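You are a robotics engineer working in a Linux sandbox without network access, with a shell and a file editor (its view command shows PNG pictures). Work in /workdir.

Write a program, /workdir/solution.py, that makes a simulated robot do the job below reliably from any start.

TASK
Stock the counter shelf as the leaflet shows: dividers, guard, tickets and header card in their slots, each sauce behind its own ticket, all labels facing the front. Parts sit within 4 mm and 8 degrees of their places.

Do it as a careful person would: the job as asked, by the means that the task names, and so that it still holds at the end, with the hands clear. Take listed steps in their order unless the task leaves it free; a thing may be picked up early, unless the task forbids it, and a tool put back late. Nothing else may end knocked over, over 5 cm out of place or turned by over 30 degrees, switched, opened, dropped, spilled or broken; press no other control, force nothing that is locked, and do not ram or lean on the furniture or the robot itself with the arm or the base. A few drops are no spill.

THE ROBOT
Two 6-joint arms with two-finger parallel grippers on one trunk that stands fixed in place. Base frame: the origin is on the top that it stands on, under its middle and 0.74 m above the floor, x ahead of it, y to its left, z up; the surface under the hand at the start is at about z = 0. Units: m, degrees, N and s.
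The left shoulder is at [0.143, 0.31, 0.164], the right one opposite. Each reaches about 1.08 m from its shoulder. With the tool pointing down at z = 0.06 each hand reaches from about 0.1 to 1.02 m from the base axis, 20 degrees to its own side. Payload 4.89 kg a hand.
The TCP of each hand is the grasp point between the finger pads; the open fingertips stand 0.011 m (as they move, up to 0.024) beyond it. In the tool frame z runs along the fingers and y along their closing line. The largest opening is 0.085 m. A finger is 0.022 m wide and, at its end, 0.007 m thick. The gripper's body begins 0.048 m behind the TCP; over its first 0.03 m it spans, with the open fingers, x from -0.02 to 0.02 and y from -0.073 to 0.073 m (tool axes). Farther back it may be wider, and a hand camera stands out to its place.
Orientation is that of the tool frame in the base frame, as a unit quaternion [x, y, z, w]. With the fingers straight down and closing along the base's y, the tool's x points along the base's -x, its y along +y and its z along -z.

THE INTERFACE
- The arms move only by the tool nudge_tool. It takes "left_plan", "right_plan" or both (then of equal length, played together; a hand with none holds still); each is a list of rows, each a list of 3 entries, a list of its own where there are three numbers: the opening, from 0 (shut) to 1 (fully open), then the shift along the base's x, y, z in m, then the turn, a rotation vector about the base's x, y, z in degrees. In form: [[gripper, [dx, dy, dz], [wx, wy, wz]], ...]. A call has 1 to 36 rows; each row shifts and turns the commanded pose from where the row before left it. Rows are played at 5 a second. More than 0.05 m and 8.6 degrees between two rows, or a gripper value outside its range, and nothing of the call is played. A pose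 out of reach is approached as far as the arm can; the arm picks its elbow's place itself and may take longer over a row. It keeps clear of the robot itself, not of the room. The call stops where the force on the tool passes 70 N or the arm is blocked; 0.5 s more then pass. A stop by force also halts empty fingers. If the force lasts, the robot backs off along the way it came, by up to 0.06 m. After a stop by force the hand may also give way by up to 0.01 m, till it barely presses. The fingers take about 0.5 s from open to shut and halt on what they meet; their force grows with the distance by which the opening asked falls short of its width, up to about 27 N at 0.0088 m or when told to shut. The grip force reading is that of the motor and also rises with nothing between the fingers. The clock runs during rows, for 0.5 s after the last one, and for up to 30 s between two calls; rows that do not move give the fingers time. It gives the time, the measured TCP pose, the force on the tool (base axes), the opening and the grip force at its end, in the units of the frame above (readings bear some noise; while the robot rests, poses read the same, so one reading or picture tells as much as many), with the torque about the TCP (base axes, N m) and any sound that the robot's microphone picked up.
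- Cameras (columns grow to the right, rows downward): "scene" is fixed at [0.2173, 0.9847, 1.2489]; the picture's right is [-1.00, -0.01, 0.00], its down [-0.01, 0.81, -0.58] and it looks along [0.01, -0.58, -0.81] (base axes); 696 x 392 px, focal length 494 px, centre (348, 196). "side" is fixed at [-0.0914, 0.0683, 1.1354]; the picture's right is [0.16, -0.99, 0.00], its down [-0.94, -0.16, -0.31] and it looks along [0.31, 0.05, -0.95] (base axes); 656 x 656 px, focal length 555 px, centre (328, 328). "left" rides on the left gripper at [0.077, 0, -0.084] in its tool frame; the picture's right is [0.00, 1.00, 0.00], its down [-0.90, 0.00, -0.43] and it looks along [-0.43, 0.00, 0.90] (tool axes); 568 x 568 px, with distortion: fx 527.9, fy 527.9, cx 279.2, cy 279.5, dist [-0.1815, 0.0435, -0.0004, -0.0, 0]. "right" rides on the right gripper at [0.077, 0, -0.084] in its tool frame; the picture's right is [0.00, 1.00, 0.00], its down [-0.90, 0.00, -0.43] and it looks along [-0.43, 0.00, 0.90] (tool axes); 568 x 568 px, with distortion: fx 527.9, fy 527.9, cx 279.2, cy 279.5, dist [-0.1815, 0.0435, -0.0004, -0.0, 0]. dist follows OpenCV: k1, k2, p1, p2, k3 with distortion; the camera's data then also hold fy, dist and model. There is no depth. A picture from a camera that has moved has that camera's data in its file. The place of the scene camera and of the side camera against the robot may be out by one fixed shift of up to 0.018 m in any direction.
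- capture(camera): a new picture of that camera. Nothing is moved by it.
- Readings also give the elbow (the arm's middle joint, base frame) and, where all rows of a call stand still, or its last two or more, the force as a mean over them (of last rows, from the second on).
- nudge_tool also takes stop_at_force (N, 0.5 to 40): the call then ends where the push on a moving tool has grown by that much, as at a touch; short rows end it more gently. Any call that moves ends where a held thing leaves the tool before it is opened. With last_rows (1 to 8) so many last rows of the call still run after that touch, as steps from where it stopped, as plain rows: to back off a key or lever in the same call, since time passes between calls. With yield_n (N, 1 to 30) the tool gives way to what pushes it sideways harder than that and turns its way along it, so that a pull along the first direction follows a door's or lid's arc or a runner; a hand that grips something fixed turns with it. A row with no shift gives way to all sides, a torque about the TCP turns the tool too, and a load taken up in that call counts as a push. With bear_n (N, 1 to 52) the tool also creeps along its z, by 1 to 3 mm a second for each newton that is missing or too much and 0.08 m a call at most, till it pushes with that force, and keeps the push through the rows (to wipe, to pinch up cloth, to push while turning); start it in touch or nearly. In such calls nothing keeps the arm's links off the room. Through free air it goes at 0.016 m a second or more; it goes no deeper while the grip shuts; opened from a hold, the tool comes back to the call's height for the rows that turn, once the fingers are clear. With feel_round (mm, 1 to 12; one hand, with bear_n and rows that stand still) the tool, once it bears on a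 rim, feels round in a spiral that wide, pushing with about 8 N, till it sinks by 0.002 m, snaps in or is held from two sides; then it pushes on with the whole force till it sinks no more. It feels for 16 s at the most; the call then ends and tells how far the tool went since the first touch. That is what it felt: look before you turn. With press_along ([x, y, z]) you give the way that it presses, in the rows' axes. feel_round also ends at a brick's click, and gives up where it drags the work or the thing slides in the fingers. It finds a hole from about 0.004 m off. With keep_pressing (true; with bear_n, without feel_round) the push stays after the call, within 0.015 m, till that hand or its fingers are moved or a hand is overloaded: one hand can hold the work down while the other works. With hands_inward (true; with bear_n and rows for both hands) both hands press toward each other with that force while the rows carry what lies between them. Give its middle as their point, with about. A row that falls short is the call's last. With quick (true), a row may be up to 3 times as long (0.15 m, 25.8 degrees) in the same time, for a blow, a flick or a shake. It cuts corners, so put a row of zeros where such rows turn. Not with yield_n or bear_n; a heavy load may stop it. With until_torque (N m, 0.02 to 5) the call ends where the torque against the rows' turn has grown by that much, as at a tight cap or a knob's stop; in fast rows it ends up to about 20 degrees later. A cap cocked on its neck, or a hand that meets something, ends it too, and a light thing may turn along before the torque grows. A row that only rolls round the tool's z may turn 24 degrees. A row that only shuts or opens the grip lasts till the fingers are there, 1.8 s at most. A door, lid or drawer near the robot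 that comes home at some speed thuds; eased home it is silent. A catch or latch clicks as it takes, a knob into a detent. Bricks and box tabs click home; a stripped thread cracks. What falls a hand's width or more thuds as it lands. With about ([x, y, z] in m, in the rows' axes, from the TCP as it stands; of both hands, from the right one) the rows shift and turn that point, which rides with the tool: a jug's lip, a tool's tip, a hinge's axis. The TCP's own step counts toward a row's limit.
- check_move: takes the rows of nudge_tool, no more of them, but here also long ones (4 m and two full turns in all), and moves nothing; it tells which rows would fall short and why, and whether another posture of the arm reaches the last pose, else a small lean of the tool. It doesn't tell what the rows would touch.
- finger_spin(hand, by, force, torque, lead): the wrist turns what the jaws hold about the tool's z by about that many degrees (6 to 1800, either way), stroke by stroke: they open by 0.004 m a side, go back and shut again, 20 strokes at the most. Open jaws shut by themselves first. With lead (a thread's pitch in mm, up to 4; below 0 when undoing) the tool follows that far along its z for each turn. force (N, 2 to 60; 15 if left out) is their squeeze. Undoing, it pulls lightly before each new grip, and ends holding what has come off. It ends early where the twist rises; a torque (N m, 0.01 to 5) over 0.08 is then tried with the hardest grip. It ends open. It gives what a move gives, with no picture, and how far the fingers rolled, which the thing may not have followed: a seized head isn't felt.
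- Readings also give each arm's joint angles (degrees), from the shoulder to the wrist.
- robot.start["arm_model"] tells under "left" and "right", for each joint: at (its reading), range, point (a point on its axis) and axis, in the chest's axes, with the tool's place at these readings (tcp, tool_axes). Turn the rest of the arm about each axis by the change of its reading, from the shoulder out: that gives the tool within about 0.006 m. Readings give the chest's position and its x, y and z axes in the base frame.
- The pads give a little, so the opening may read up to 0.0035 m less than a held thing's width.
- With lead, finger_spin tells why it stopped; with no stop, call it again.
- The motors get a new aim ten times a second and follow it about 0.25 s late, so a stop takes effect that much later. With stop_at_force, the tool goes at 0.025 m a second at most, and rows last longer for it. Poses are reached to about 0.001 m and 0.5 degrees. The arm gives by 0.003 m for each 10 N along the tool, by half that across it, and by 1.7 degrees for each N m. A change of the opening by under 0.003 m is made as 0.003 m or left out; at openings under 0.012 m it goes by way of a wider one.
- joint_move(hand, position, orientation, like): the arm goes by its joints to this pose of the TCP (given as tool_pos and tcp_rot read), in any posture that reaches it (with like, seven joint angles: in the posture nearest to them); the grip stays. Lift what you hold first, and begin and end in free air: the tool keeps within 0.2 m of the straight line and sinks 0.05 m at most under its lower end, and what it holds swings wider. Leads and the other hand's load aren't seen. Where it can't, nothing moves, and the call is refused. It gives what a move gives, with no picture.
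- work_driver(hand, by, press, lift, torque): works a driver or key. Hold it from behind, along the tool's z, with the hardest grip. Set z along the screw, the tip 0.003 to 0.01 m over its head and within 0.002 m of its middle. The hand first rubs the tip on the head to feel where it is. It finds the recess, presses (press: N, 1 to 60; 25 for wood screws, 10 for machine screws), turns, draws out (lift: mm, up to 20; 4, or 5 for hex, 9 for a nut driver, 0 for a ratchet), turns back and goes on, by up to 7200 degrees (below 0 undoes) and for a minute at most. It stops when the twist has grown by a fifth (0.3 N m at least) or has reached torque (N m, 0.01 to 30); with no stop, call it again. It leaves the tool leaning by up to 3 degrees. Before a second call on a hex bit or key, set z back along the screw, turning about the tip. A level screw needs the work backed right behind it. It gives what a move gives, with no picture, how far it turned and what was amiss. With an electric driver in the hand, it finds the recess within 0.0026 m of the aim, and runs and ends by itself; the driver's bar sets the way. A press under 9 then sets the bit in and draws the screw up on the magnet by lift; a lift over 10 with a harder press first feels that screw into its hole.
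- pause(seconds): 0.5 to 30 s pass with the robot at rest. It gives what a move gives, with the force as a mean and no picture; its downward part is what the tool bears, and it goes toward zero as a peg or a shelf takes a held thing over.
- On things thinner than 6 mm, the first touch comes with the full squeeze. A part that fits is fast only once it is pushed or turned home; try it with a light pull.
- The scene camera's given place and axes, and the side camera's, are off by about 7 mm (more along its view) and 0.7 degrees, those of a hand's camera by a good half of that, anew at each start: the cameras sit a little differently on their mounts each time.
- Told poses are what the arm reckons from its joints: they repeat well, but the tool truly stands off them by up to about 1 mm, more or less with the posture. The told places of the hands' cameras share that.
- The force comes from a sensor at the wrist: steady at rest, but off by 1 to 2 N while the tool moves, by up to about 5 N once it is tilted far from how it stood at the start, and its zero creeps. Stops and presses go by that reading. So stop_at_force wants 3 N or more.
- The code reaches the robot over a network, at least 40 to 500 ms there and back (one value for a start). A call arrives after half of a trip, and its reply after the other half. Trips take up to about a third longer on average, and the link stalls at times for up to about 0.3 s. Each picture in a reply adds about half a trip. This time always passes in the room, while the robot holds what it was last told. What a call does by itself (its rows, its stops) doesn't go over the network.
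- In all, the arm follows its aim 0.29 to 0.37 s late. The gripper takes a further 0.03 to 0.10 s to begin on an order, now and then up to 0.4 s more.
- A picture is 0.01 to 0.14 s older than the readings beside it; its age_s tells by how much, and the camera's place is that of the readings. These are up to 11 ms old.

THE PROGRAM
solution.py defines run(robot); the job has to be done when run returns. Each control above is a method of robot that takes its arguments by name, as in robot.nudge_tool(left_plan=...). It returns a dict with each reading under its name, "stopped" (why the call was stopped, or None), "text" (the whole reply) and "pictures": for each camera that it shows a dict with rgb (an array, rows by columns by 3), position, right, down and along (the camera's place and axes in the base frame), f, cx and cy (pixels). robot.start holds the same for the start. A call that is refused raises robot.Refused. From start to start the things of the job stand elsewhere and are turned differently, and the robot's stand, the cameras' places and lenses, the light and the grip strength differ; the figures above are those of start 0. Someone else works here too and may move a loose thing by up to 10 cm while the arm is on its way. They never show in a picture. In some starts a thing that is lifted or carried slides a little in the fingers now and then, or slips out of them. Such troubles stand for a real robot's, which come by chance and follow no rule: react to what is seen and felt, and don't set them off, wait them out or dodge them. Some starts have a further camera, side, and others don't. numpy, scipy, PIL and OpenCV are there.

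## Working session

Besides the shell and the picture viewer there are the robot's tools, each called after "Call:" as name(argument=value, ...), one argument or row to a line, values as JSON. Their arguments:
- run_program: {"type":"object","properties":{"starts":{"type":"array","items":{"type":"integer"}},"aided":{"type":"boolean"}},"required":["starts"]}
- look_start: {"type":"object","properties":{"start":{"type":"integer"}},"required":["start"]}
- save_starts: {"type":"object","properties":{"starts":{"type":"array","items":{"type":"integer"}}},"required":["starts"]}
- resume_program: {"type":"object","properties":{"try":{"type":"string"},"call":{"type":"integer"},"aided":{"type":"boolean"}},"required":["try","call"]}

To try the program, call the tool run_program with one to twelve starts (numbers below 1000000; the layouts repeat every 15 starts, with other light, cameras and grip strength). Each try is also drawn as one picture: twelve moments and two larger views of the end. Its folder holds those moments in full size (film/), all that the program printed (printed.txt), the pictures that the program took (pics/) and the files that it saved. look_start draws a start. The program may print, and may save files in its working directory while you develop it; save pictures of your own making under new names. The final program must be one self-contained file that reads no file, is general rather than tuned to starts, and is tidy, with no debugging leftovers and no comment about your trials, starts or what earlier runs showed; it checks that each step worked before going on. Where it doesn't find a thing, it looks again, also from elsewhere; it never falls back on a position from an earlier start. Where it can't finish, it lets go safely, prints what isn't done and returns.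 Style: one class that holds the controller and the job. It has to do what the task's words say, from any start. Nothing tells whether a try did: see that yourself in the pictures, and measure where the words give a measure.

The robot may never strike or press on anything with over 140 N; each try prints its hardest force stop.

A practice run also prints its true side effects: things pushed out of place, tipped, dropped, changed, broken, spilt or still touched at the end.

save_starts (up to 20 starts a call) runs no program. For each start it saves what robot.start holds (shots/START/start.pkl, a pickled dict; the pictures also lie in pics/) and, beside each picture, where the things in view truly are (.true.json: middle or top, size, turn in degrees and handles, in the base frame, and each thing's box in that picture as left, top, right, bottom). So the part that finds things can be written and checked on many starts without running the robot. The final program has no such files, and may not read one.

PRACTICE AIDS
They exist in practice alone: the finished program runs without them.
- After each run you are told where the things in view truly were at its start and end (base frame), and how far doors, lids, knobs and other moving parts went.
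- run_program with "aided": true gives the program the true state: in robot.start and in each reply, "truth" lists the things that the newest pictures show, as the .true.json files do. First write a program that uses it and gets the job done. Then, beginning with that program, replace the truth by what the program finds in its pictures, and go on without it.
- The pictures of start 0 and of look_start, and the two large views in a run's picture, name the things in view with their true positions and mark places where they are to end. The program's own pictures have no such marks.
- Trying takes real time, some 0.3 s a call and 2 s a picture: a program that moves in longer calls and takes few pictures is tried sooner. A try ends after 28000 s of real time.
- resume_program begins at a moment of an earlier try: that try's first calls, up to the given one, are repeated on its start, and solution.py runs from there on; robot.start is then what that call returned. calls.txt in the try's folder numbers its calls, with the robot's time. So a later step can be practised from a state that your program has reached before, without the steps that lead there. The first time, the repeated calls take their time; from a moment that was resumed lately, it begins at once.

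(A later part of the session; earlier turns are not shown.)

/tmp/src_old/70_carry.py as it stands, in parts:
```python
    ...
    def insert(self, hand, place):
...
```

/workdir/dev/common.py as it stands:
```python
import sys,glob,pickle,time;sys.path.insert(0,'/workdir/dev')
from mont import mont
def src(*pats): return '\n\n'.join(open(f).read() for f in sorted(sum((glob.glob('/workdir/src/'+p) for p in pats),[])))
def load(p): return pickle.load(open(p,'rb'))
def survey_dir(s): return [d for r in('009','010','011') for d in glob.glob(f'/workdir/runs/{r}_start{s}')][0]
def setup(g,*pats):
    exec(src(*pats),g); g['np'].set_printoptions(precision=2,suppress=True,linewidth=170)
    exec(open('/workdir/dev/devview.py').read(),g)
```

View /workdir/runs/043_start77/film.png

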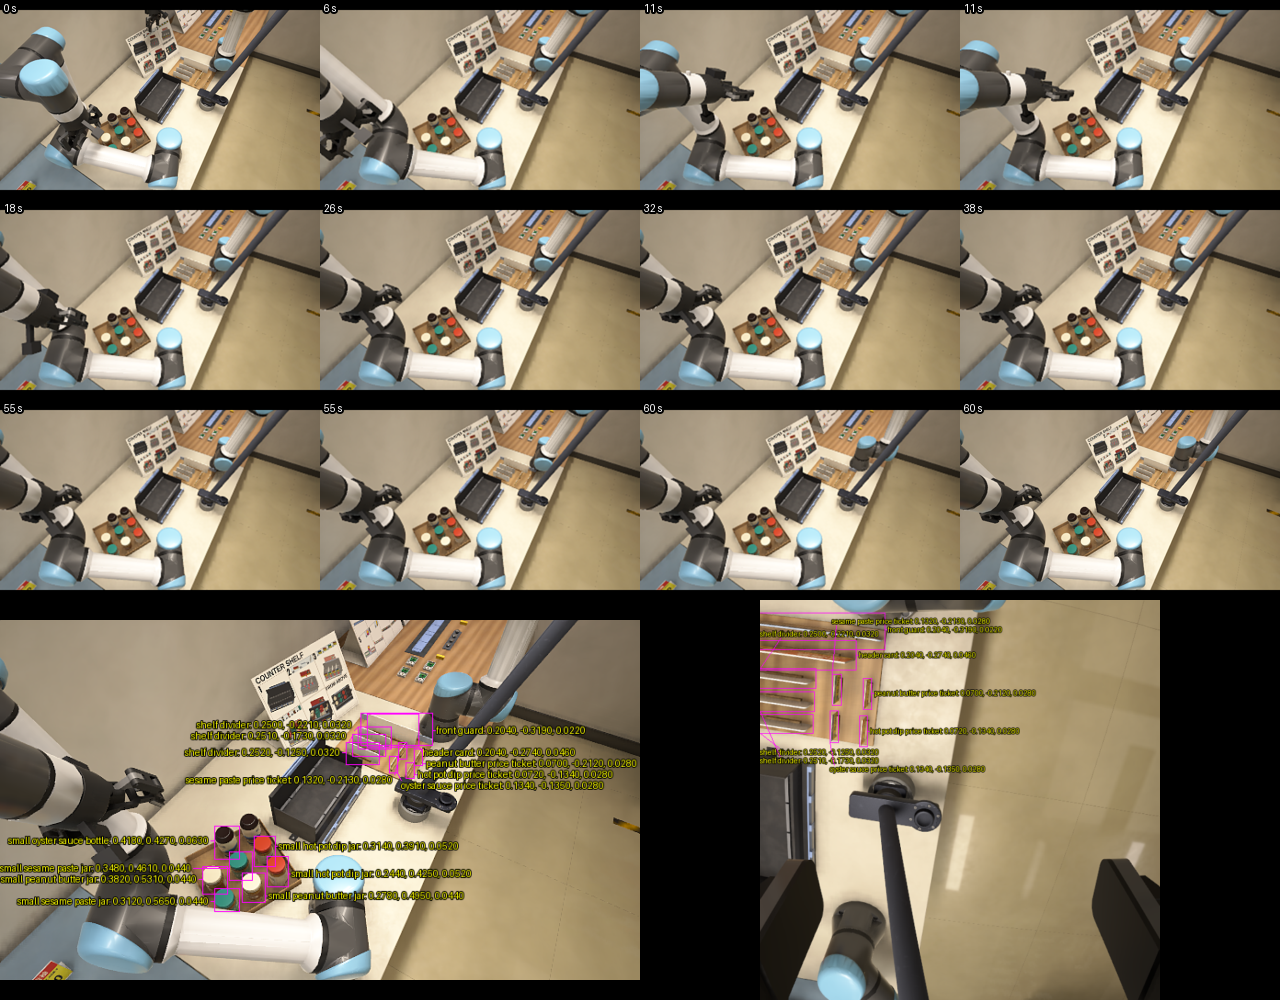

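```bash
cd /workdir; cat dev/hooks.py; cat dev/mock.py; cat dev/offline.py; cat dev/plan_at.py; cat src/80_job.py
```

```text
import pickle,traceback,time
def tilt_of(pose): return np.degrees(np.arccos(np.clip(pose[2,2],-1,1)))
np.set_printoptions(precision=2,suppress=True,linewidth=170)
LOG=open('log.txt','w')
def log(*a): print(*a,file=LOG,flush=True)
def xyw(T): return np.r_[T[:3,3],yaw_of(T)].round(1)
_pic=Stocker.picture;NP=[0];TR=[[]]
class Spy:
    def __init__(s,r): s.r=r;s.n=0
    def __getattr__(s,k):
        f=getattr(s.r,k)
        if k not in('capture','nudge_tool','check_move','pause','joint_move'): return f
        def g(**a):
            s.n+=1;o=f(**a)
            if k=='capture': TR[0]=o.get('truth') or []
            if k=='check_move' and 'short' in o['text']: log('  check',o['text'][:300])
            return o
        return g
def picture(self,hand):
    v=_pic(self,hand);v.n=NP[0];NP[0]+=1
    d={k:x for k,x in vars(v).items() if k!='smooth'};d.update(hand=hand,truth=TR[0],reply={k:x for k,x in self.reply.items() if k not in('pictures','arm_model')},things=[(t.kind,t.pose) for t in self.things],load=self.load[hand] and (self.load[hand][0].kind,self.load[hand][1]))
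    d['state']=dict(things=self.things,mount=self.mount,aim=self.aim,grip=self.grip,rack_home=self.rack_home,places=self.places,call=self.robot.n)
    d['open']=np.packbits(d['open']);d['rgb']=cv2.imencode('.png',d['rgb'])[1]
    pickle.dump(d,open(f'v{v.n}.pkl','wb'));log('pic',v.n,hand,'t',self.reply['t'],'call',self.robot.n);return v
Stocker.picture=picture
_play=Stocker.play
def play(self,hand,poses,rest=2,**o):
    try: return _play(self,hand,poses,rest,**o)
    finally:
        m,w=step_between(poses[-1],self.tool(hand))
        log(f' play {hand[0]} n{len(poses)} t{self.reply["t"]:.0f}',poses[-1][:3,3].round(1),'err',m.round(1),w.round(2),'F',self.force(hand).round(1),'T',self.reply[hand+'_torque'],f'op {self.opening(hand):.1f}/{self.reply[hand+"_grip_force"]:.0f}',o or '',(self.reply['stopped'] or '').replace('the force on the tool changed by as much as was asked','touch').split('; the commanded')[0],[l for l in self.reply['text'].split('\n') if 'sound' in l or 'short' in l or 'feel' in l or 'felt' in l] or '')
Stocker.play=play
def true_of(t):
    c=apply(t.pose,[0,0,size_of(t.kind)[2]/2]);L=[x for x in TR[0] if t.kind in x['name'] and ('ticket' in x['name'])==(t.kind=='ticket')]
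    if not L: return ''
    x=min(L,key=lambda x:np.linalg.norm(1000*np.array(x['centre'])-c));return f"vs true {(c-1000*np.array(x['centre'])).round(1)} yaw {wrap(yaw_of(t.pose)-x['yaw']):.1f} tilt {x['tilt']}/{tilt_of(t.pose):.1f}"+(' '+x['name'] if t.kind=='ticket' else '')
def brief(x):
    if isinstance(x,SimpleNamespace) and hasattr(x,'kind'): return x.name
    if isinstance(x,SimpleNamespace) and hasattr(x,'hand'): return f'{x.thing.name} {x.hand} {"" if x.pinch is None else (untwist(x.pinch).round(),xyw(x.meeting))} tilt {180-tilt_of(x.grasp):.0f} at {x.grasp[:3,3].round()}'
    if isinstance(x,SimpleNamespace): return f'v{getattr(x,"n","")}'
    if isinstance(x,(list,tuple)): return '['+','.join(map(brief,x))+']'
    if isinstance(x,np.ndarray) and x.shape==(4,4): return str(xyw(x))
    if isinstance(x,(float,np.floating)): return f'{x:.2f}'
    return str(x)
def spy(name,before=False,after=None,args=slice(None)):
    f=getattr(Stocker,name)
    def g(self,*a,**k):
        if before: log('>',name,*map(brief,a),'t',self.reply['t'],'call',self.robot.n)
        try: r=f(self,*a,**k)
        except RuntimeError as e: log('!!',name,e);raise
        if after is not None: log('<',name,*map(brief,a[args]),'=',brief(r),after(self,*a))
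        return r
    setattr(Stocker,name,g)
def state(t): return f'{xyw(t.pose)} '+(true_of(t) if t.kind not in FIXTURES else '')
def everything(kinds): return lambda S,*a:''.join(f'\n    {t.name} {state(t)}' for t in S.things if t.kind in kinds and not t.done)
spy('measure',False,lambda S,v,t:state(t))
for n in 'deliver recover slide_rack withdraw put_back read_leaflet'.split(): spy(n,True)
spy('survey',True,everything(list(FIXTURES)+list(JARS)))
spy('calibrate',True,lambda S,h:f'{S.mount[h]} shelf {xyw(S.shelf.pose)}')
spy('read_leaflet',False,lambda S:list(S.places))
spy('review_rack',True,everything(['rack']+list(PLATES)));spy('inspect',True);spy('find_astray',True,lambda S,p:state(p));spy('hand_over',True);spy('orient',False,lambda *a:'',slice(0,0));spy('review_tray',True,everything(['tray']+list(JARS)))
spy('refit',False,lambda S,v,t,*a:state(t),slice(0,2))
spy('read_label',False,lambda S,t,v,*a:state(t),slice(0,2))
spy("sight",False,lambda S,h,least:f'{state(S.load[h][0])} grasp {untwist(S.load[h][1]@DOWN).round(1)}')
spy('push_home',False,lambda S,h,g,*a:f'height {S.height(h,g):.1f}',slice(0,0))
for n in('seat_plate','seat_guard','seat_ticket','seat_jar'): spy(n,True,lambda S,h,g:f'{untwist(invert(g)@S.load[h][0].pose).round(1)}',slice(0,0))
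spy('check_place',False,lambda S,t,v:f'done {t.done} {min((untwist(invert(S.shelf.pose@g)@t.pose).round(1) for g in S.places[t.name]),key=np.linalg.norm)} {true_of(t)}',slice(0,1))
spy('face',False,lambda *a:'',slice(0,4))
_fo=finger_offset
def finger_offset(v):
    r=_fo(v);log('  finger',round(r,2));return r
_ts=ticket_sauce
def ticket_sauce(v,t,o):
    r=_ts(v,t,o);log('  reads',r);return r
def run(robot):
    try: Stocker(Spy(robot)).work()
    except Exception: traceback.print_exc(file=LOG);LOG.flush();print(traceback.format_exc()[-600:])
# planning-only run of the whole job on a layout
import sys;sys.path.insert(0,'/workdir/dev')
from offline import *
class Fake:
    class Refused(Exception): pass
    def check_move(s,**k):
        (n,r),=k.items();assert 1<=len(r)<=36;return {'text':'ok'}
class M(Stocker):
    worst=99;rowsn=0
    def play(s,hand,poses,rest=2,**o):
        s.rowsn+=len(poses)+rest+3
        for a,b in zip([s.aim[hand],*poses],poses):
            m,w=step_between(a,b);assert np.linalg.norm(m)<50 and np.linalg.norm(w)<8.6,(m,w)
        q=joints_for(hand,np.array(poses));assert np.isfinite(q).all()
        s.aim[hand]=poses[-1];put(s,hand,q[-1]);s.reply[hand+'_opening']=max(s.grip[hand],s.w.get(hand,0))/1000
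        if s.load[hand]: s.load[hand][0].pose=poses[-1]@invert(s.load[hand][1])
        return True
    def grip_on(s,hand,t,g):
        s.w[hand]=0;Stocker.grip_on(s,hand,t,g);s.w[hand]=(12 if t.kind=='rack' else size_of(t.kind)[1]);s.reply[hand+'_opening']=s.w[hand]/1000
    def park(s,hand):
        try: Stocker.park(s,hand)
        except RuntimeError:
            st=s.setting(hand);up=s.way_up(hand,s.aim[hand],**st);b=s.last_way[hand]
            print('PARK',hand,s.joints(hand),s.joints(OTHER[hand]),'room up',s.room(hand,up,**st),'goal',s.room(hand,s.parking(hand)[None],**st),'back',s.room(hand,b,**st).round(),b[-1],b[0]);raise
    def holds(s,h,t): return True
    def picture(s,hand): s.rowsn+=3;return SimpleNamespace(tool=s.tool(hand),camera=s.tool(hand)@CAMERA)
    def refit(s,*a): return 1
    def sight(s,hand,least):
        e=(s.tool(OTHER[hand])@CAMERA);t=s.load[hand][0];d=apply(invert(t.pose),e[:3,3]);s.o+=f'({np.linalg.norm(d):.0f},{np.degrees(np.arccos(unit(d)[2])):.0f},{np.degrees(np.arctan2(d[0],abs(d[1]))):.0f}) ';return True
    def seat_plate(s,hand,goal): return s.creep(hand,goal@s.load[hand][1])
    seat_guard=seat_ticket=seat_jar=seat_plate
    def read_label(s,*a): return 9
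    def shelf_picture(s,h): return s.picture(h)
    def find_fixture(s,k,v): return s.fixture[k]
    def review_tray(s): s.o+=f'tray{len(s.review("tray",(-135,-45,45,135)))} '
    def deliver(s,p): s.o+=f'{p.thing.name[:3]}:{p.hand[0]}{180-tilt_of(p.grasp):.0f}';Stocker.deliver(s,p)
    def slide_rack(s,p):
        a=s.fixture['rack'].pose;Stocker.slide_rack(s,p);s.o+=f'SLIDE{(xyw(s.fixture["rack"].pose)-xyw(a))[[0,1,3]]} '
for n in map(int,sys.argv[1:]):
    S,job=world(n);S.__class__=M;S.w={};S.o=f'{n}: ';S.robot=Fake();t0=time.time()
    for t,k in zip(job[5:9],SAUCES): t.name=k+' ticket'
    S.rack_home=S.fixture['rack'].pose
    try:
        for h in HANDS:
            S.park(OTHER[h]);S.o+=str(sum(S.face(h,apply(S.shelf.pose,[-15,y,60]),d,[a],subject=S.shelf) for y,d,a in((0,340,135),(60,215,75),(0,300,0),(-60,215,-75),(0,340,-135))))
        S.o+=' L%d '%len(S.look_round(S.fixture['leaflet'],[135,0,75],260,[90],45));S.o+='R%d '%len(S.review('rack',(-90,0,90,180)))
        for names in STEPS:
            if names[0] in JARS: S.review_tray()
            S.complete(names)
        S.o+=f'I{[apply(invert(S.shelf.pose),v.camera[:3,3]).round().tolist() for v in S.withdraw() or S.look_round(S.shelf,[-20,0,70],330,(50,0,-50),42)]}';S.withdraw()
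    except RuntimeError as e: S.o+=f'!!{e}'
    print(S.o.replace('. ',' '),round(time.time()-t0),'s cpu',S.rowsn//5,'s',flush=True)
import sys;sys.path.insert(0,'/workdir/dev')
from common import *
setup(globals(),'[0-4]*.py','[6-8]*.py')
_P=places_for(SAUCES);DIVIDER_PLACES=_P['divider'];GUARD_PLACE=_P['guard'][0];HEADER_PLACE=_P['header'][0];TICKET_PLACES=[_P[k+' ticket'][0] for k in SAUCES];JAR_PLACES=[_P[k] for k in SAUCES]
def world(s):
    w=load(f'/workdir/dev/w{s}.pkl');S=Stocker(SimpleNamespace(start=dict(w['last'])));F=w['fix']
    if s==10: F['leaflet']=stand(550,-480,-90)@LEAFLET_LEAN
    S.things=[new_thing(k,p) for k,p in F.items()];S.fixture={t.kind:t for t in S.things};H=F['shelf'];job=[]
    pl=DIVIDER_PLACES+[GUARD_PLACE,HEADER_PLACE]+TICKET_PLACES
    for (k,x,y,a,_),p in zip(HOLDERS,pl):
        t=new_thing(k,F['rack']@stand(x,y,a,8));t.place=H@p;job.append(t)
    J=[]
    for t in w['truth']:
        for k in SAUCES:
            if k in t['name'] and 'small' in t['name']: J.append(new_thing(k,stand(*1000*np.array(t['centre'][:2]),t['yaw'],4)))
    cells=[apply(F['tray'],[x,y,4]) for x in(-78,0,78) for y in(-78,0,78)];free=[c for c in cells if min(np.linalg.norm(c-j.pose[:3,3]) for j in J)>30]
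    oy=[j for j in J if j.kind=='oyster'][0];c=min(free,key=lambda c:apply(invert(F['tray']),c)[1]);J.append(new_thing('oyster',stand(c[0],c[1],77*s,4)))
    for n,k in list(enumerate(SAUCES))[::-1]:
        for j,p in zip([j for j in J if j.kind==k],JAR_PLACES[n]): j.place=H@p;job.append(j)
    S.things+=job
    return S,job
def put(S,h,q):
    T=skeleton(h,q)[3];S.reply[h+'_joint angles']=np.insert(q,2,0);S.reply[h+'_tool_pos']=T[:3,3]/1000;S.reply[h+'_tcp_rot']=Rotation.from_matrix(T[:3,:3]).as_quat()
def from_view(run,n):
    v=view_at(run,n);S=Stocker(SimpleNamespace(start=dict(v.reply)));S.things=v.things;S.fixture={t.kind:t for t in v.things if t.kind in FIXTURES};return S,v
# load the state of a view into a mock Stocker
import sys;sys.path.insert(0,'/workdir/dev')
from offline import *
src_=open('/workdir/dev/mock.py').read();exec(src_[src_.index('class Fake'):src_.index('for n in map')].replace('def picture','def measure(s,*a): return 1\n    def picture'))
def at(run,n):
    S,v=from_view(run,n);st=v.state;S.things=st['things'];S.fixture={t.kind:t for t in S.things if t.kind in FIXTURES};S.rack_home=st['rack_home'];S.places=st['places']
    for t in S.things: t.__dict__.setdefault('last',None)
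    S.__class__=M;S.w={};S.o='';S.robot=Fake();S.grip=dict(st['grip']);return S,v
    # ---- the job

    def goals_for(self, thing):
        """The poses in which a thing may be put next: at the place where it stands, else at a free one."""
        places = [self.shelf.pose @ place for place in self.places[thing.name]]
        free = [pose for pose in places if vacant(pose, all_but(thing, self.things))]
        return [pose for pose in free if stands_at(thing, pose)] or (free[:1] if thing.kind in JARS else free)

    def next_plan(self, things):
        """A plan for the first of some things that has one, fallen ones last. A jar may first be stood in its place
        turned another way."""
        for angle in (0, 60, -60, 120, -120):
            for thing in sorted(things, key=lambda thing: not upright(thing.pose)):
                for goal in self.goals_for(thing) if thing.kind in JARS or angle == 0 else ():
                    plan = (thing.pose[2, 2] > 0.5 and self.plan_carry(thing, goal @ turn(z=angle))
                            or not upright(thing.pose) and self.plan_hand_over(thing, goal @ turn(z=angle)))
                    if plan:
                        return plan
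        return None

    def rack_moves(self):
        """Poses of the rack, the nearest first, that are clear of all else and not far from where it stood at first."""
        rack = self.fixture['rack']
        middle = bounds_of('rack')[0] * [1, 1, 0]
        outline = np.array([(x, y, 4) for x in np.linspace(-153, 153, 21) for y in np.linspace(-22, 217, 17)])
        feet = [(SHOULDER[hand][:2], FOOT - 10) for hand in HANDS] + [(np.zeros(2), 60)]
        others = [thing for thing in all_but(rack, self.things) if not stands_on(rack, thing)]

        def room(pose):
            points = apply(pose, outline)
            return min([distance_to(thing, points).min() for thing in others]
                       + [np.linalg.norm(points[:, :2] - foot, axis=1).min() - radius for foot, radius in feet])

        least = min(room(rack.pose), 6)
        for way, angle, heading in product((12, 20, 28, 36), (0, 8, -8), range(0, 360, 30)):
            turned = rack.pose @ shift(*middle) @ turn(z=angle) @ shift(*-middle)
            pose = shift(*apply(turn(z=heading), [way, 0, 0])) @ turned
            astray = np.linalg.norm(apply(pose - self.rack_home, [middle, 0 * middle]), axis=1).max()
            if room(pose) >= least and astray < 42:
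                yield pose

    def usable_grasps(self, hand, plate):
        """The grasps of a plate that have room at its place; for a fallen one, the pinches."""
        if not upright(plate.pose):
            return pinches_of(plate.kind)
        grasps = grasps_of(plate.kind)[0]
        return grasps[self.grasp_room(hand, plate, self.goals_for(plate)[0], grasps) > TIGHT]

    def slide_rack(self, plates):
        """Slide the rack a little, by the ribs of an emptied holder, to where a hand gets at these plates."""
        rack, (grasps, costs) = self.fixture['rack'], grasps_of('rack')
        start, best = rack.pose, None
        before = {hand: self.grasp_room(hand, rack, start, grasps) for hand in HANDS}
        usable = [{hand: self.usable_grasps(hand, plate) for hand in HANDS} for plate in plates]
        for pose in list(self.rack_moves()):
            self.move_with_riders(rack, pose)
            rooms = [max(self.grasp_room(hand, plate, plate.pose, good[hand]).max(initial=0) for hand in HANDS)
                     for plate, good in zip(plates, usable)]
            gain = np.clip(np.array(rooms) - TIGHT, 0, 6) ** 0.5
            if gain.sum() > (best[0] + 0.1 if best else 0):
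                for hand in HANDS:
                    room = np.minimum(before[hand], self.grasp_room(hand, rack, pose, grasps))
                    if room.max() > TIGHT:
                        cost = np.where(room > TIGHT, costs + 30 / room, np.inf)
                        best = gain.sum(), pose, hand, grasps[cost.argmin()]
            self.move_with_riders(rack, start)
        require(best, f'no hand gets at the {plates[0].name}')
        _, pose, hand, grasp = best
        self.grip_on(hand, rack, grasp)
        self.creep(hand, pose @ invert(start) @ self.aim[hand], 20, 2)
        self.move_with_riders(rack, self.tool(hand) @ invert(grasp) if self.opening(hand) > 8 else rack.pose)
        self.move_with_riders(rack, stand(*rack.pose[:2, 3], yaw_of(rack.pose)))
        self.set_grip(hand, opening_for('rack'))

    def withdraw(self):
        """Put down whatever is held and bring both arms out of the way."""
        for hand in sorted(HANDS, key=lambda hand: (bool(self.load[hand]), -self.tool(hand)[2, 3])):
            if self.load[hand]:
                self.attempt(self.put_back, hand)
                self.load[hand] = None
            if self.grip[hand] < max(self.opening(hand) - 1, 1):
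                self.set_grip(hand, min(round(self.opening(hand)) + 12, FULL_OPENING))
            self.rise(hand)
            self.park(hand)

    def recover(self, thing):
        """After a mishap with a thing, find out where it and its fellows are."""
        self.withdraw()
        thing.last = thing.pose
        if stands_on(self.shelf, thing) and self.inspect([thing]):
            return
        thing.pose = thing.pose if thing.source is None else thing.source
        if thing.kind in JARS:
            self.review_tray()
            return
        lost = self.review_rack()
        for plate in lost if stands_on(self.fixture['rack'], thing) else lost + [thing]:
            require(self.find_astray(plate) or not self.review_rack(), f'cannot find the {plate.name}')

    def complete(self, names):
        """Put everything of these names in its place."""
        for _ in range(30):
            for name in names:
                require(not self.missing(name), f'cannot find the {name}')
            things = [thing for name in names for thing in self.things if thing.name == name and not thing.done]
            if not things:
                return
            hopeful = [thing for thing in things if len(self.failures_with(thing)) < 6]
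            plan = self.next_plan(hopeful)
            if plan:
                if not self.attempt(self.deliver, plan):
                    self.recover(plan.thing)
                if not plan.thing.done:
                    self.failures.append(plan)
                continue
            self.stalls += 1
            require(hopeful and self.stalls < 7, f'cannot get the {things[0].name} into its place')
            plates = [thing for thing in hopeful if thing.kind in PLATES and stands_on(self.fixture['rack'], thing)]
            if plates and self.attempt(self.slide_rack, plates):
                self.review_rack()
            else:
                self.recover(hopeful[0])
        raise RuntimeError('too many mishaps')

    def attempt(self, step, *arguments):
        """Do a part of the job; tells whether it went through."""
        try:
            step(*arguments)
            return True
        except (RuntimeError, ValueError, LookupError, cv2.error, self.robot.Refused) as trouble:
            print(f'Trouble: {trouble}.')
            return False

    def prepare(self):
        self.survey()
        for hand in HANDS:
            self.calibrate(hand)
        self.read_leaflet()
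        self.review_rack()

    def stock(self):
        """Go through the leaflet's steps, look the shelf over, and put right what is amiss."""
        for _ in range(3):
            for names in STEPS:
                if names[0] in JARS and set(names) & set(self.undone()):
                    self.review_tray()
                self.complete(names)
            self.inspect([thing for thing in self.things if thing.done])
            if not self.undone():
                return

    def undone(self):
        return [name for name, places in self.places.items()
                if sum(thing.name == name and thing.done for thing in self.things) < len(places)]

    def work(self):
        if self.attempt(self.prepare):
            self.attempt(self.stock)
        self.attempt(self.withdraw)
        print(f'Not done: {", ".join(self.undone())}.' if self.undone() else 'The shelf is stocked.')
```

```bash
cd /workdir; cp solution.py /tmp/solution_043.py; python3 dev/build.py dev/hooks.py; cat src/20_robot.py; cat src/60_class.py; sed -n 1,200p src/00_head.py
```

```text
# ---------------------------------------------------------------- the robot's build

HANDS = ('left', 'right')
OTHER = {'left': 'right', 'right': 'left'}
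SIDE = {'left': -1.0, 'right': 1.0}
SHOULDER = {'left': np.array([60.0, 420.0, 164.0]), 'right': np.array([60.0, -420.0, 164.0])}
FOOT, UPPER_ARM, FOREARM, OFFSET, WRIST, TOOL = 101.0, 425.0, 392.0, 134.0, 100.0, 242.0
JOINT_LOW = np.array([-166.0, -90.0, 14.0, -55.0, 20.0, -171.0])
JOINT_HIGH = np.array([166.0, 105.0, 157.5, 250.0, 160.0, 171.0])
HIGH = np.array([-12.0, 72.0])
PARKED = np.array([100.0, -15.0, 40.0, 25.0, 90.0, 0.0])
FULL_OPENING = 85.2
CAMERA_SLANT = 25.4
CAMERA = shift(77, 0, -84) @ turn(y=-CAMERA_SLANT)
MAST = [((0, 0, 40), (0, 0, 41), 52), ((-13, 0, 102), (-250, 0, 1020), 32), ((-112, -10, 850), (-100, 20, 1140), 55)]


def joints_for(hand, poses):
    """Joint angles (..., 6) for tool poses; not a number where the arm does not reach."""
    side, along = SIDE[hand], poses[..., :3, 2]
    wrist = poses[..., :3, 3] - TOOL * along - SHOULDER[hand]
    with np.errstate(invalid='ignore', divide='ignore'):
        skew = np.arcsin(OFFSET / np.hypot(wrist[..., 0], wrist[..., 1]))
        heading = np.arctan2(wrist[..., 1], wrist[..., 0]) - side * skew
        out = np.stack([np.cos(heading), np.sin(heading), 0 * heading], -1)
        across = side * np.cross(UP, out)
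        link = unit(side * np.cross(along, across))
        end = wrist - WRIST * link
        reach, rise = dot(end, out), end[..., 2]
        elbow = np.arccos((reach ** 2 + rise ** 2 - UPPER_ARM ** 2 - FOREARM ** 2) / (2 * UPPER_ARM * FOREARM))
        lean = np.arctan2(reach, rise) - np.arctan2(FOREARM * np.sin(elbow), UPPER_ARM + FOREARM * np.cos(elbow))
        pitch = lean + elbow + np.arctan2(link[..., 2], dot(link, out))
        sway = np.arccos(np.clip(dot(along, across), -1, 1))
        roll = side * np.arctan2(dot(poses[..., :3, 1], link), -dot(poses[..., :3, 0], link))
    angles = np.degrees(np.stack([side * heading, lean, elbow, pitch, sway, roll], -1))
    angles[..., 0] = wrap(angles[..., 0])
    return angles


def skeleton(hand, joints):
    """Elbow, wrist, the arm's sideways direction and the tool pose for joint angles (..., 6)."""
    side = SIDE[hand]
    heading, lean, elbow, pitch, sway, roll = np.moveaxis(np.radians(joints), -1, 0)[..., None]
    out = np.concatenate([np.cos(heading), side * np.sin(heading), 0 * heading], -1)
    across = side * np.cross(UP, out)
    upper, fore, link = (np.sin(a) * out + np.cos(a) * UP
                         for a in (lean, lean + elbow, lean + elbow - pitch + np.pi / 2))
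    along = np.cos(sway) * across + np.sin(sway) * side * np.cross(across, link)
    ahead = -np.cos(roll) * link - side * np.sin(roll) * np.cross(along, link)
    middle = SHOULDER[hand] + UPPER_ARM * upper
    wrist = middle + FOREARM * fore
    poses = np.zeros(out.shape[:-1] + (4, 4))
    poses[..., :3, :] = np.stack([ahead, np.cross(along, ahead), along,
                                  wrist + OFFSET * across + WRIST * link + TOOL * along], -1)
    poses[..., 3, 3] = 1
    return middle, wrist, across, poses


def arm_capsules(hand, joints):
    """Ends and radius of foot, shoulder, upper arm, forearm, wrist links and gripper body."""
    middle, wrist, across, poses = skeleton(hand, joints)
    shoulder = SHOULDER[hand] + 0 * middle
    tip, along = poses[..., :3, 3], poses[..., :3, 2]
    return [(shoulder - 130 * UP, shoulder - 129 * UP, FOOT),
            (shoulder, shoulder + 31 * across, 81),
            (shoulder + 136 * across, shoulder + 137 * across, 87),
            (shoulder + 138 * across, middle + 130 * across, 62),
            (middle, wrist, 68),
            (wrist, wrist + OFFSET * across, 56),
            (wrist + OFFSET * across, tip - TOOL * along, 49),
            (tip - TOOL * along, tip - 136 * along, 39)]


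def tip_depth(opening):
    """How far the fingertips stand beyond the tool's point."""
    return np.sqrt(57.5 ** 2 - (opening / 2 - 5.7) ** 2) - 33.0


@lru_cache(maxsize=None)
def hand_spheres(opening):
    """Spheres (x, y, z, radius) in the tool frame that stand for fingers, palm and camera."""
    half, tip, share = opening / 2, tip_depth(opening), opening / FULL_OPENING
    knuckle = np.array([half + 25, tip - 51])
    crank = np.array([57 + 5 * share, -65 - 23 * share])
    finger = [(half + 3.5, tip - 3.5, 3.5, 8)] + [(half + 6.5, tip - back, 6.5, 5.5) for back in (12, 22, 33)]
    finger += [(half + 8, tip - 45, 7, 12), (half + 17, tip - 47, 6, 7)]
    finger += [(*(knuckle + t * (crank - knuckle)), 6.5, 8) for t in (0, 0.33, 0.67, 1)]
    spheres = [(sx * x, sy * y, z, r) for y, z, r, x in finger for sx in (-1, 1) for sy in (-1, 1)]
    spheres += [(0, y, -72, 22) for y in (-12, 12)] + [(0, y, -88, 22) for y in (-24, 24)]
    spheres += [(x, y, -112, 14) for x, y in ((24, 0), (17, 19), (17, -19), (-17, 19), (-17, -19))]
    spheres += [(-44, y, z, 13) for y in (-7, 7) for z in (-94, -113)]
    spheres += [(80, 0, -100, 19), (54, 0, -114, 9)]
    return np.array(spheres, float)


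def arm_spheres(hand, joints):
    """Spheres (..., 33, 4) along an arm: 4 for its base, 17 for the long links, then the wrist."""
    spheres = [np.concatenate([a + share * (b - a), np.full(a.shape[:-1] + (1,), radius)], -1)
               for (a, b, radius), count in zip(arm_capsules(hand, joints), (1, 2, 1, 9, 8, 4, 3, 5))
               for share in np.linspace(0, 1, count)]
    return np.stack(spheres, -2)


def carry(poses, spheres):
    """Spheres of the tool frame, for each of some tool poses, in the base frame."""
    centres = spheres[:, :3] @ np.swapaxes(poses[..., :3, :3], -1, -2) + poses[..., None, :3, 3]
    return np.concatenate([centres, np.broadcast_to(spheres[:, 3:], centres.shape[:-1] + (1,))], -1)


def raised(joints, share):
    """The posture that lies this share of the way up to the high one, with the tool turned the same."""
    lean, elbow = share * (HIGH - joints[1:3])
    return joints + [0, lean, elbow, lean + elbow, 0, 0]


def joint_line(a, b, step=2.5):
    return np.linspace(a, b, int(np.abs(b - a).max() / step) + 2)[1:]


def gaze(target, yaw, slant, distance):
    """The tool pose whose camera looks at a point along a yaw, so far off the vertical."""
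    eye = shift(*target) @ turn(z=yaw) @ turn(y=-slant) @ DOWN @ shift(z=-distance)
    return eye @ invert(CAMERA)


def paced(hand, joints):
    """Tool poses, one a row, along a way of postures; the pace eases at each of its bends."""
    joints = joints[np.r_[True, np.abs(np.diff(joints, axis=0)).max(1) > 1e-6]]
    steps, poses = np.diff(joints, axis=0), skeleton(hand, joints)[3]
    spins = np.einsum('nij,nij->n', poses[1:, :3, :3], poses[:-1, :3, :3])
    effort = np.max([np.linalg.norm(np.diff(poses[:, :3, 3], axis=0), axis=1) / 38, np.abs(steps).max(1, initial=0) / 6,
                     np.degrees(np.arccos(np.clip((spins - 1) / 2, -1, 1))) / 7], 0)
    spent = np.r_[0, np.cumsum(effort)]
    bends = np.flatnonzero(dot(unit(steps[1:]), unit(steps[:-1])) < 0.9) + 1
    marks = spent[np.r_[0, bends, -1]]
    times = []
    for begin, end in zip(marks, marks[1:]):
        count = int(end - begin) + 4
        pace = np.minimum(np.minimum(np.arange(count), np.arange(count)[::-1]) * 0.4 + 0.2, 1)
        times.extend(begin + (end - begin) * np.cumsum(pace) / pace.sum())
    return skeleton(hand, np.transpose([np.interp(times, spent, column) for column in joints.T]))[3]
# ---------------------------------------------------------------- the controller and the job

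# Room in mm: what a thing in its slot seems to lack, what a hand needs at a grasp, and what it wants on the way.
SEATED, TIGHT, ROOMY = -3.0, 1.5, 22.0


def require(holds, trouble):
    if not holds:
        raise RuntimeError(trouble)


class Stocker:
    """Plans and leads both arms, keeps track of the things on the counter, and does the job with them."""

    def __init__(self, robot):
        self.robot = robot
        self.reply = robot.start
        self.aim = {hand: self.tool(hand) for hand in HANDS}
        self.grip = dict.fromkeys(HANDS, FULL_OPENING)
        self.mount = {hand: np.zeros(6) for hand in HANDS}
        self.load = dict.fromkeys(HANDS)
        self.last_way = dict.fromkeys(HANDS)
        self.things = []
        self.fixture = {}
        self.rack_home = None
        self.failures = []
        self.stalls = 0
        self.places = places_for(SAUCES)

    @property
    def shelf(self):
        return self.fixture.get('shelf')

    # ---- readings

    def tool(self, hand):
        pose = shift(*1000 * np.array(self.reply[hand + '_tool_pos']))
        pose[:3, :3] = Rotation.from_quat(self.reply[hand + '_tcp_rot']).as_matrix()
        return pose

    def joints(self, hand):
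        return np.delete(self.reply[hand + '_joint angles'], 2)

    def opening(self, hand):
        return 1000 * self.reply[hand + '_opening']

    def force(self, hand):
        return np.array(self.reply[hand + '_contact_force'])
"""Stock the counter shelf: dividers, guard, header card, price tickets and eight sauces.

The hands' cameras find the shelf, the rack of parts, the tray of sauces and the leaflet by their edges, and the
leaflet tells which sauce belongs in which lane. One hand carries each thing while the other watches how it sits in
the fingers; it is set in by touch and then measured. What is dropped is sought and taken up again.
"""
from functools import lru_cache
from itertools import chain, islice, permutations, product
from types import SimpleNamespace

import cv2
import numpy as np
from scipy.spatial.transform import Rotation
```

Call:
run_program(
  starts=[77],
)

```text
start 77: the program ran to its end; ended at 64 s after 36 calls; force stops 0; side effects: none; picture: runs/044_start77/film.png
truly, at the start (base frame, m): shelf divider middle [0.252, -0.125, 0.032], turned -1.0 degrees; shelf divider middle [0.251, -0.173, 0.032], turned -1.0 degrees; shelf divider middle [0.25, -0.221, 0.032], turned -1.0 degrees; front guard middle [0.204, -0.319, 0.022], turned -1.0 degrees; header card middle [0.204, -0.274, 0.046], turned -1.0 degrees; peanut butter price ticket middle [0.07, -0.212, 0.028], turned -91.0 degrees; sesame paste price ticket middle [0.132, -0.213, 0.028], turned -91.0 degrees; hot pot dip price ticket middle [0.072, -0.134, 0.028], turned -91.0 degrees; oyster sauce price ticket middle [0.134, -0.135, 0.028], turned -91.0 degrees; small sesame paste jar middle [0.312, 0.565, 0.044], turned -66.0 degrees; small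 peanut butter jar middle [0.278, 0.495, 0.044], turned -151.0 degrees; small hot pot dip jar middle [0.244, 0.425, 0.052], turned -41.0 degrees; small peanut butter jar middle [0.382, 0.531, 0.044], turned 164.0 degrees; small sesame paste jar middle [0.348, 0.461, 0.044], turned -136.0 degrees; small hot pot dip jar middle [0.314, 0.391, 0.052], turned -101.0 degrees; small oyster sauce bottle middle [0.418, 0.427, 0.063], turned -171.0 degrees
truly, at the end (base frame, m): shelf divider middle [0.252, -0.125, 0.032], turned -1.0 degrees; shelf divider middle [0.251, -0.173, 0.032], turned -1.0 degrees; shelf divider middle [0.25, -0.221, 0.032], turned -1.0 degrees; front guard middle [0.204, -0.319, 0.022], turned -1.0 degrees; header card middle [0.204, -0.274, 0.046], turned -1.0 degrees; peanut butter price ticket middle [0.07, -0.212, 0.028], turned -91.0 degrees; sesame paste price ticket middle [0.132, -0.213, 0.028], turned -91.0 degrees; hot pot dip price ticket middle [0.072, -0.134, 0.028], turned -91.0 degrees; oyster sauce price ticket middle [0.134, -0.135, 0.028], turned -91.0 degrees; small sesame paste jar middle [0.312, 0.565, 0.044], turned -66.0 degrees; small peanut butter jar middle [0.278, 0.495, 0.044], turned -151.0 degrees; small hot pot dip jar middle [0.244, 0.425, 0.052], turned -41.0 degrees; small peanut butter jar middle [0.382, 0.531, 0.044], turned 164.0 degrees; small sesame paste jar middle [0.348, 0.461, 0.044], turned -136.0 degrees; small hot pot dip jar middle [0.314, 0.391, 0.052], turned -101.0 degrees; small oyster sauce bottle middle [0.418, 0.427, 0.063], turned -171.0 degrees
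Trouble: too few views of the shelf.
Trouble: the left arm cannot get out of the way.
Not done: divider, header, guard, peanut ticket, peanut, sesame ticket, sesame, hot pot ticket, hot pot, oyster ticket, oyster.
```

```bash
cd /workdir; cut -c1-260 runs/044_start77/log.txt; cat > /tmp/d.py <<'E'
import sys;sys.path.insert(0,'/workdir/dev')
from offline import *
np.set_printoptions(precision=1,suppress=True,linewidth=170)
import pickle
for n in range(10):
    d=pickle.load(open(f'/workdir/runs/044_start77/v{n}.pkl','rb'));print(n,d['reply']['left_joint angles'],d['reply']['right_joint angles'])
E
python3 /tmp/d.py
```

```text
> survey t 0.0 call 0
 play l n8 t3 [282.4 722.9 533.7] err [-0.4  0.4 -0.7] [-0.  0. -0.] F [-0.2 -0.4  0. ] T [0.05, -0.03, -0.01] op 85.1/0   
 play r n10 t6 [ 367.1 -203.3  533.7] err [-0.4 -0.6 -0.1] [-0.  0. -0.] F [-0.4  0.3 -0.4] T [-0.04, -0.06, -0.03] op 85.1/0   
 play l n19 t11 [270.4 521.1 536.5] err [-0.7 -0.4 -0.4] [0.02 0.08 0.08] F [-1.1  0.9  1. ] T [0.04, -0.09, 0.11] op 85.1/0   
pic 0 left t 10.9 call 7
 play l n5 t13 [281.8 562.6 523.1] err [-0.7 -0.1 -0.1] [ 0.05  0.05 -0.22] F [-0.6  0.8  0.9] T [0.0, -0.06, 0.06] op 85.1/0   
pic 1 left t 13.2 call 10
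 play l n6 t16 [267.2 588.2 516.9] err [-0.4  0.3  0.4] [-0.28 -0.25 -0.11] F [-0.3  0.6  1.2] T [0.02, -0.05, 0.03] op 85.1/0   
pic 2 left t 15.7 call 13
 play l n7 t18 [264.9 659.3 516.1] err [-0.4 -0.1  0.1] [-0.03 -0.08 -0.07] F [-0.2  0.3  0.6] T [-0.02, -0.04, 0.02] op 85.1/0   
pic 3 left t 18.3 call 16
 play l n9 t21 [320.  623.4 521.9] err [-0.1  0.3  0.6] [ 0.13  0.17 -0.13] F [-0.8  0.1  0.6] T [0.04, -0.07, 0.04] op 85.1/0   
pic 4 left t 21.4 call 19
 play r n19 t26 [345.9 -17.4 639.9] err [ 0.3  0.2 -0.4] [-0.05  0.05  0.16] F [0.2 0.  0.9] T [-0.15, 0.1, -0.01] op 85.1/0   
pic 5 right t 26.5 call 22
 play r n6 t29 [332.8 -68.8 577.5] err [-0.2 -0.2 -0.1] [ 0.08  0.06 -0.16] F [0.2 0.8 1. ] T [-0.19, 0.07, 0.0] op 85.1/0   
pic 6 right t 28.9 call 25
 play r n9 t32 [ 351.6 -142.7  542. ] err [0.1 0.3 0.1] [-0.05  0.2   0.05] F [-0.2  0.1  1.1] T [-0.07, 0.01, -0.02] op 85.1/0   
pic 7 right t 32.0 call 28
 play r n9 t35 [ 330.3 -234.5  520.9] err [0.3 0.2 0.1] [-0.12 -0.05  0.11] F [-0.3  0.7 -0.1] T [-0.08, -0.03, -0.01] op 85.1/0   
pic 8 right t 35.1 call 31
 play r n11 t39 [ 392.3 -218.7  544.3] err [ 0.  -0.  -0.2] [ 0.16  0.01 -0.11] F [-0.9 -0.4 -0.2] T [0.03, -0.15, 0.0] op 85.1/0   
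pic 9 right t 38.6 call 34
< refit [v0,v1,v2,v3,v4,v5,v6,v7,v8,v9] peanut = 0.78 [278.4 494.8   4.    0. ] 
< refit [v0,v1,v2,v3,v4,v5,v6,v7,v8,v9] peanut = 0.74 [382.8 531.1   4.    0. ] 
< refit [v0,v1,v2,v3,v4,v5,v6,v7,v8,v9] peanut = 0.32 [268.2 370.    4.    0. ] 
< refit [v0,v1,v2,v3,v4,v5,v6,v7,v8,v9] peanut = 0.28 [263.7 567.5   4.    0. ] 
< refit [v0,v1,v2,v3,v4,v5,v6,v7,v8,v9] sesame = 0.79 [348.8 461.    4.   -0. ] 
< refit [v0,v1,v2,v3,v4,v5,v6,v7,v8,v9] sesame = 0.87 [312.5 565.5   4.    0. ] 
< refit [v0,v1,v2,v3,v4,v5,v6,v7,v8,v9] hot pot = 0.85 [314.6 390.8   4.    0. ] 
< refit [v0,v1,v2,v3,v4,v5,v6,v7,v8,v9] hot pot = 0.83 [244.  424.7   4.    0. ] 
< refit [v0,v1,v2,v3,v4,v5,v6,v7,v8,v9] hot pot = 0.46 [388.6 345.5   4.   -0. ] 
< refit [v0,v1,v2,v3,v4,v5,v6,v7,v8,v9] hot pot = 0.44 [417.7 425.6   4.    0. ] 
< refit [v0,v1,v2,v3,v4,v5,v6,v7,v8,v9] oyster = 0.79 [418.7 427.2   4.   -0. ] 
< refit [v0,v1,v2,v3,v4,v5,v6,v7,v8,v9] oyster = 0.90 [384.7 357.    4.    0. ] 
< refit [v0,v1,v2,v3,v4,v5,v6,v7,v8,v9] oyster = 0.39 [330.4 518.3   4.   -0. ] 
< refit [v0,v1,v2,v3,v4,v5,v6,v7,v8,v9] oyster = 0.40 [360.9 410.5   4.    0. ] 
< survey = None 
    shelf [289.2 120.4   0.1  -0. ] 
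    rack [ 206.1 -317.8    0.    -0.5] 
    tray [348.8 461.7  -0.  -26. ] 
    leaflet [ 444.9 -200.5    4.5 -102.1] 
    peanut [278.4 494.8   4.    0. ] 
    peanut [382.8 531.1   4.    0. ] 
    sesame [348.8 461.    4.   -0. ] 
    sesame [312.5 565.5   4.    0. ] 
    hot pot [314.6 390.8   4.    0. ] 
    hot pot [244.  424.7   4.    0. ] 
    oyster [384.7 357.    4.    0. ] 
    oyster [418.7 427.2   4.   -0. ] 
> calibrate left t 38.6 call 34
 play r n22 t64 [ -99.  -290.   687.8] err [-0.1  0.2 -0.3] [-0.16 -0.01 -0.02] F [-0.2  0.3  0.2] T [-0.04, 0.01, -0.02] op 85.1/0   
< face left [274.2  120.37  60.11] 340 [134.99] = False 
< face left [274.21 180.37  60.11] 215 [74.99] = False 
< face left [274.2  120.37  60.11] 300 [-0.01] = False 
< face left [274.19  60.37  60.11] 215 [-75.01] = False 
< face left [274.2  120.37  60.11] 340 [-135.01] = False 
!! calibrate too few views of the shelf
> withdraw t 64.0 call 36
!! withdraw the left arm cannot get out of the way
0 [150.6, -76.1, 0.0, 76.5, 28.3, 128.1, 54.7] [14.3, -12.1, 0.0, 72.1, 60.0, 90.0, 14.3]
1 [149.3, -72.2, 0.0, 69.0, 16.4, 120.9, 56.3] [14.3, -12.1, 0.0, 72.1, 60.0, 90.0, 14.3]
2 [148.4, -71.1, 0.0, 66.7, 15.0, 114.1, 70.1] [14.3, -12.1, 0.0, 72.1, 60.0, 90.0, 14.3]
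3 [147.5, -65.1, 0.0, 56.3, 2.4, 100.0, 86.0] [14.3, -12.1, 0.0, 72.1, 60.0, 90.0, 14.3]
4 [147.9, -64.4, 0.0, 55.3, -4.6, 114.3, 119.2] [14.3, -12.1, 0.0, 72.1, 60.0, 90.0, 14.3]
5 [147.9, -64.4, 0.0, 55.3, -4.6, 114.3, 119.1] [14.3, -11.9, 0.0, 71.8, 69.7, 40.0, 104.8]
6 [147.9, -64.4, 0.0, 55.3, -4.6, 114.3, 119.2] [14.2, -12.1, 0.0, 72.1, 60.0, 54.9, 90.1]
7 [147.9, -64.4, 0.0, 55.3, -4.6, 114.3, 119.2] [14.3, -11.9, 0.0, 71.8, 59.8, 75.0, 120.0]
8 [147.9, -64.4, 0.0, 55.3, -4.6, 114.3, 119.1] [14.4, -11.9, 0.0, 71.9, 50.0, 95.1, 90.0]
9 [147.9, -64.4, 0.0, 55.3, -4.6, 114.3, 119.1] [14.2, -12.1, 0.0, 72.1, 65.0, 94.8, 45.0]
```

Call:
save_starts(
  starts=[77,1001,1002,1003,1004,1005,1006,1007,1008,1009,1010,1011,1012,1013,1014,1015,1022,1037,1052,1067],
)

```text
shots/77: start.pkl, pics/000_scene.true.json, pics/000_right.true.json, pics/000_left.true.json, pics/000_side.true.json
shots/1001: start.pkl, pics/000_scene.true.json, pics/000_right.true.json, pics/000_left.true.json, pics/000_side.true.json
shots/1002: start.pkl, pics/000_scene.true.json, pics/000_right.true.json, pics/000_left.true.json, pics/000_side.true.json
shots/1003: start.pkl, pics/000_scene.true.json, pics/000_right.true.json, pics/000_left.true.json, pics/000_side.true.json
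shots/1004: start.pkl, pics/000_scene.true.json, pics/000_right.true.json, pics/000_left.true.json, pics/000_side.true.json
shots/1005: start.pkl, pics/000_scene.true.json, pics/000_right.true.json, pics/000_left.true.json, pics/000_side.true.json
shots/1006: start.pkl, pics/000_scene.true.json, pics/000_right.true.json, pics/000_left.true.json, pics/000_side.true.json
shots/1007: start.pkl, pics/000_scene.true.json, pics/000_right.true.json, pics/000_left.true.json, pics/000_side.true.json
shots/1008: start.pkl, pics/000_scene.true.json, pics/000_right.true.json, pics/000_left.true.json, pics/000_side.true.json
shots/1009: start.pkl, pics/000_scene.true.json, pics/000_right.true.json, pics/000_left.true.json, pics/000_side.true.json
shots/1010: start.pkl, pics/000_scene.true.json, pics/000_right.true.json, pics/000_left.true.json, pics/000_side.true.json
shots/1011: start.pkl, pics/000_scene.true.json, pics/000_right.true.json, pics/000_left.true.json, pics/000_side.true.json
shots/1012: start.pkl, pics/000_scene.true.json, pics/000_right.true.json, pics/000_left.true.json, pics/000_side.true.json
shots/1013: start.pkl, pics/000_scene.true.json, pics/000_right.true.json, pics/000_left.true.json, pics/000_side.true.json
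shots/1014: start.pkl, pics/000_scene.true.json, pics/000_right.true.json, pics/000_left.true.json, pics/000_side.true.json
shots/1015: start.pkl, pics/000_scene.true.json, pics/000_right.true.json, pics/000_left.true.json, pics/000_side.true.json
shots/1022: start.pkl, pics/000_scene.true.json, pics/000_right.true.json, pics/000_left.true.json, pics/000_side.true.json
shots/1037: start.pkl, pics/000_scene.true.json, pics/000_right.true.json, pics/000_left.true.json, pics/000_side.true.json
shots/1052: start.pkl, pics/000_scene.true.json, pics/000_right.true.json, pics/000_left.true.json, pics/000_side.true.json
shots/1067: start.pkl, pics/000_scene.true.json, pics/000_right.true.json, pics/000_left.true.json, pics/000_side.true.json
```

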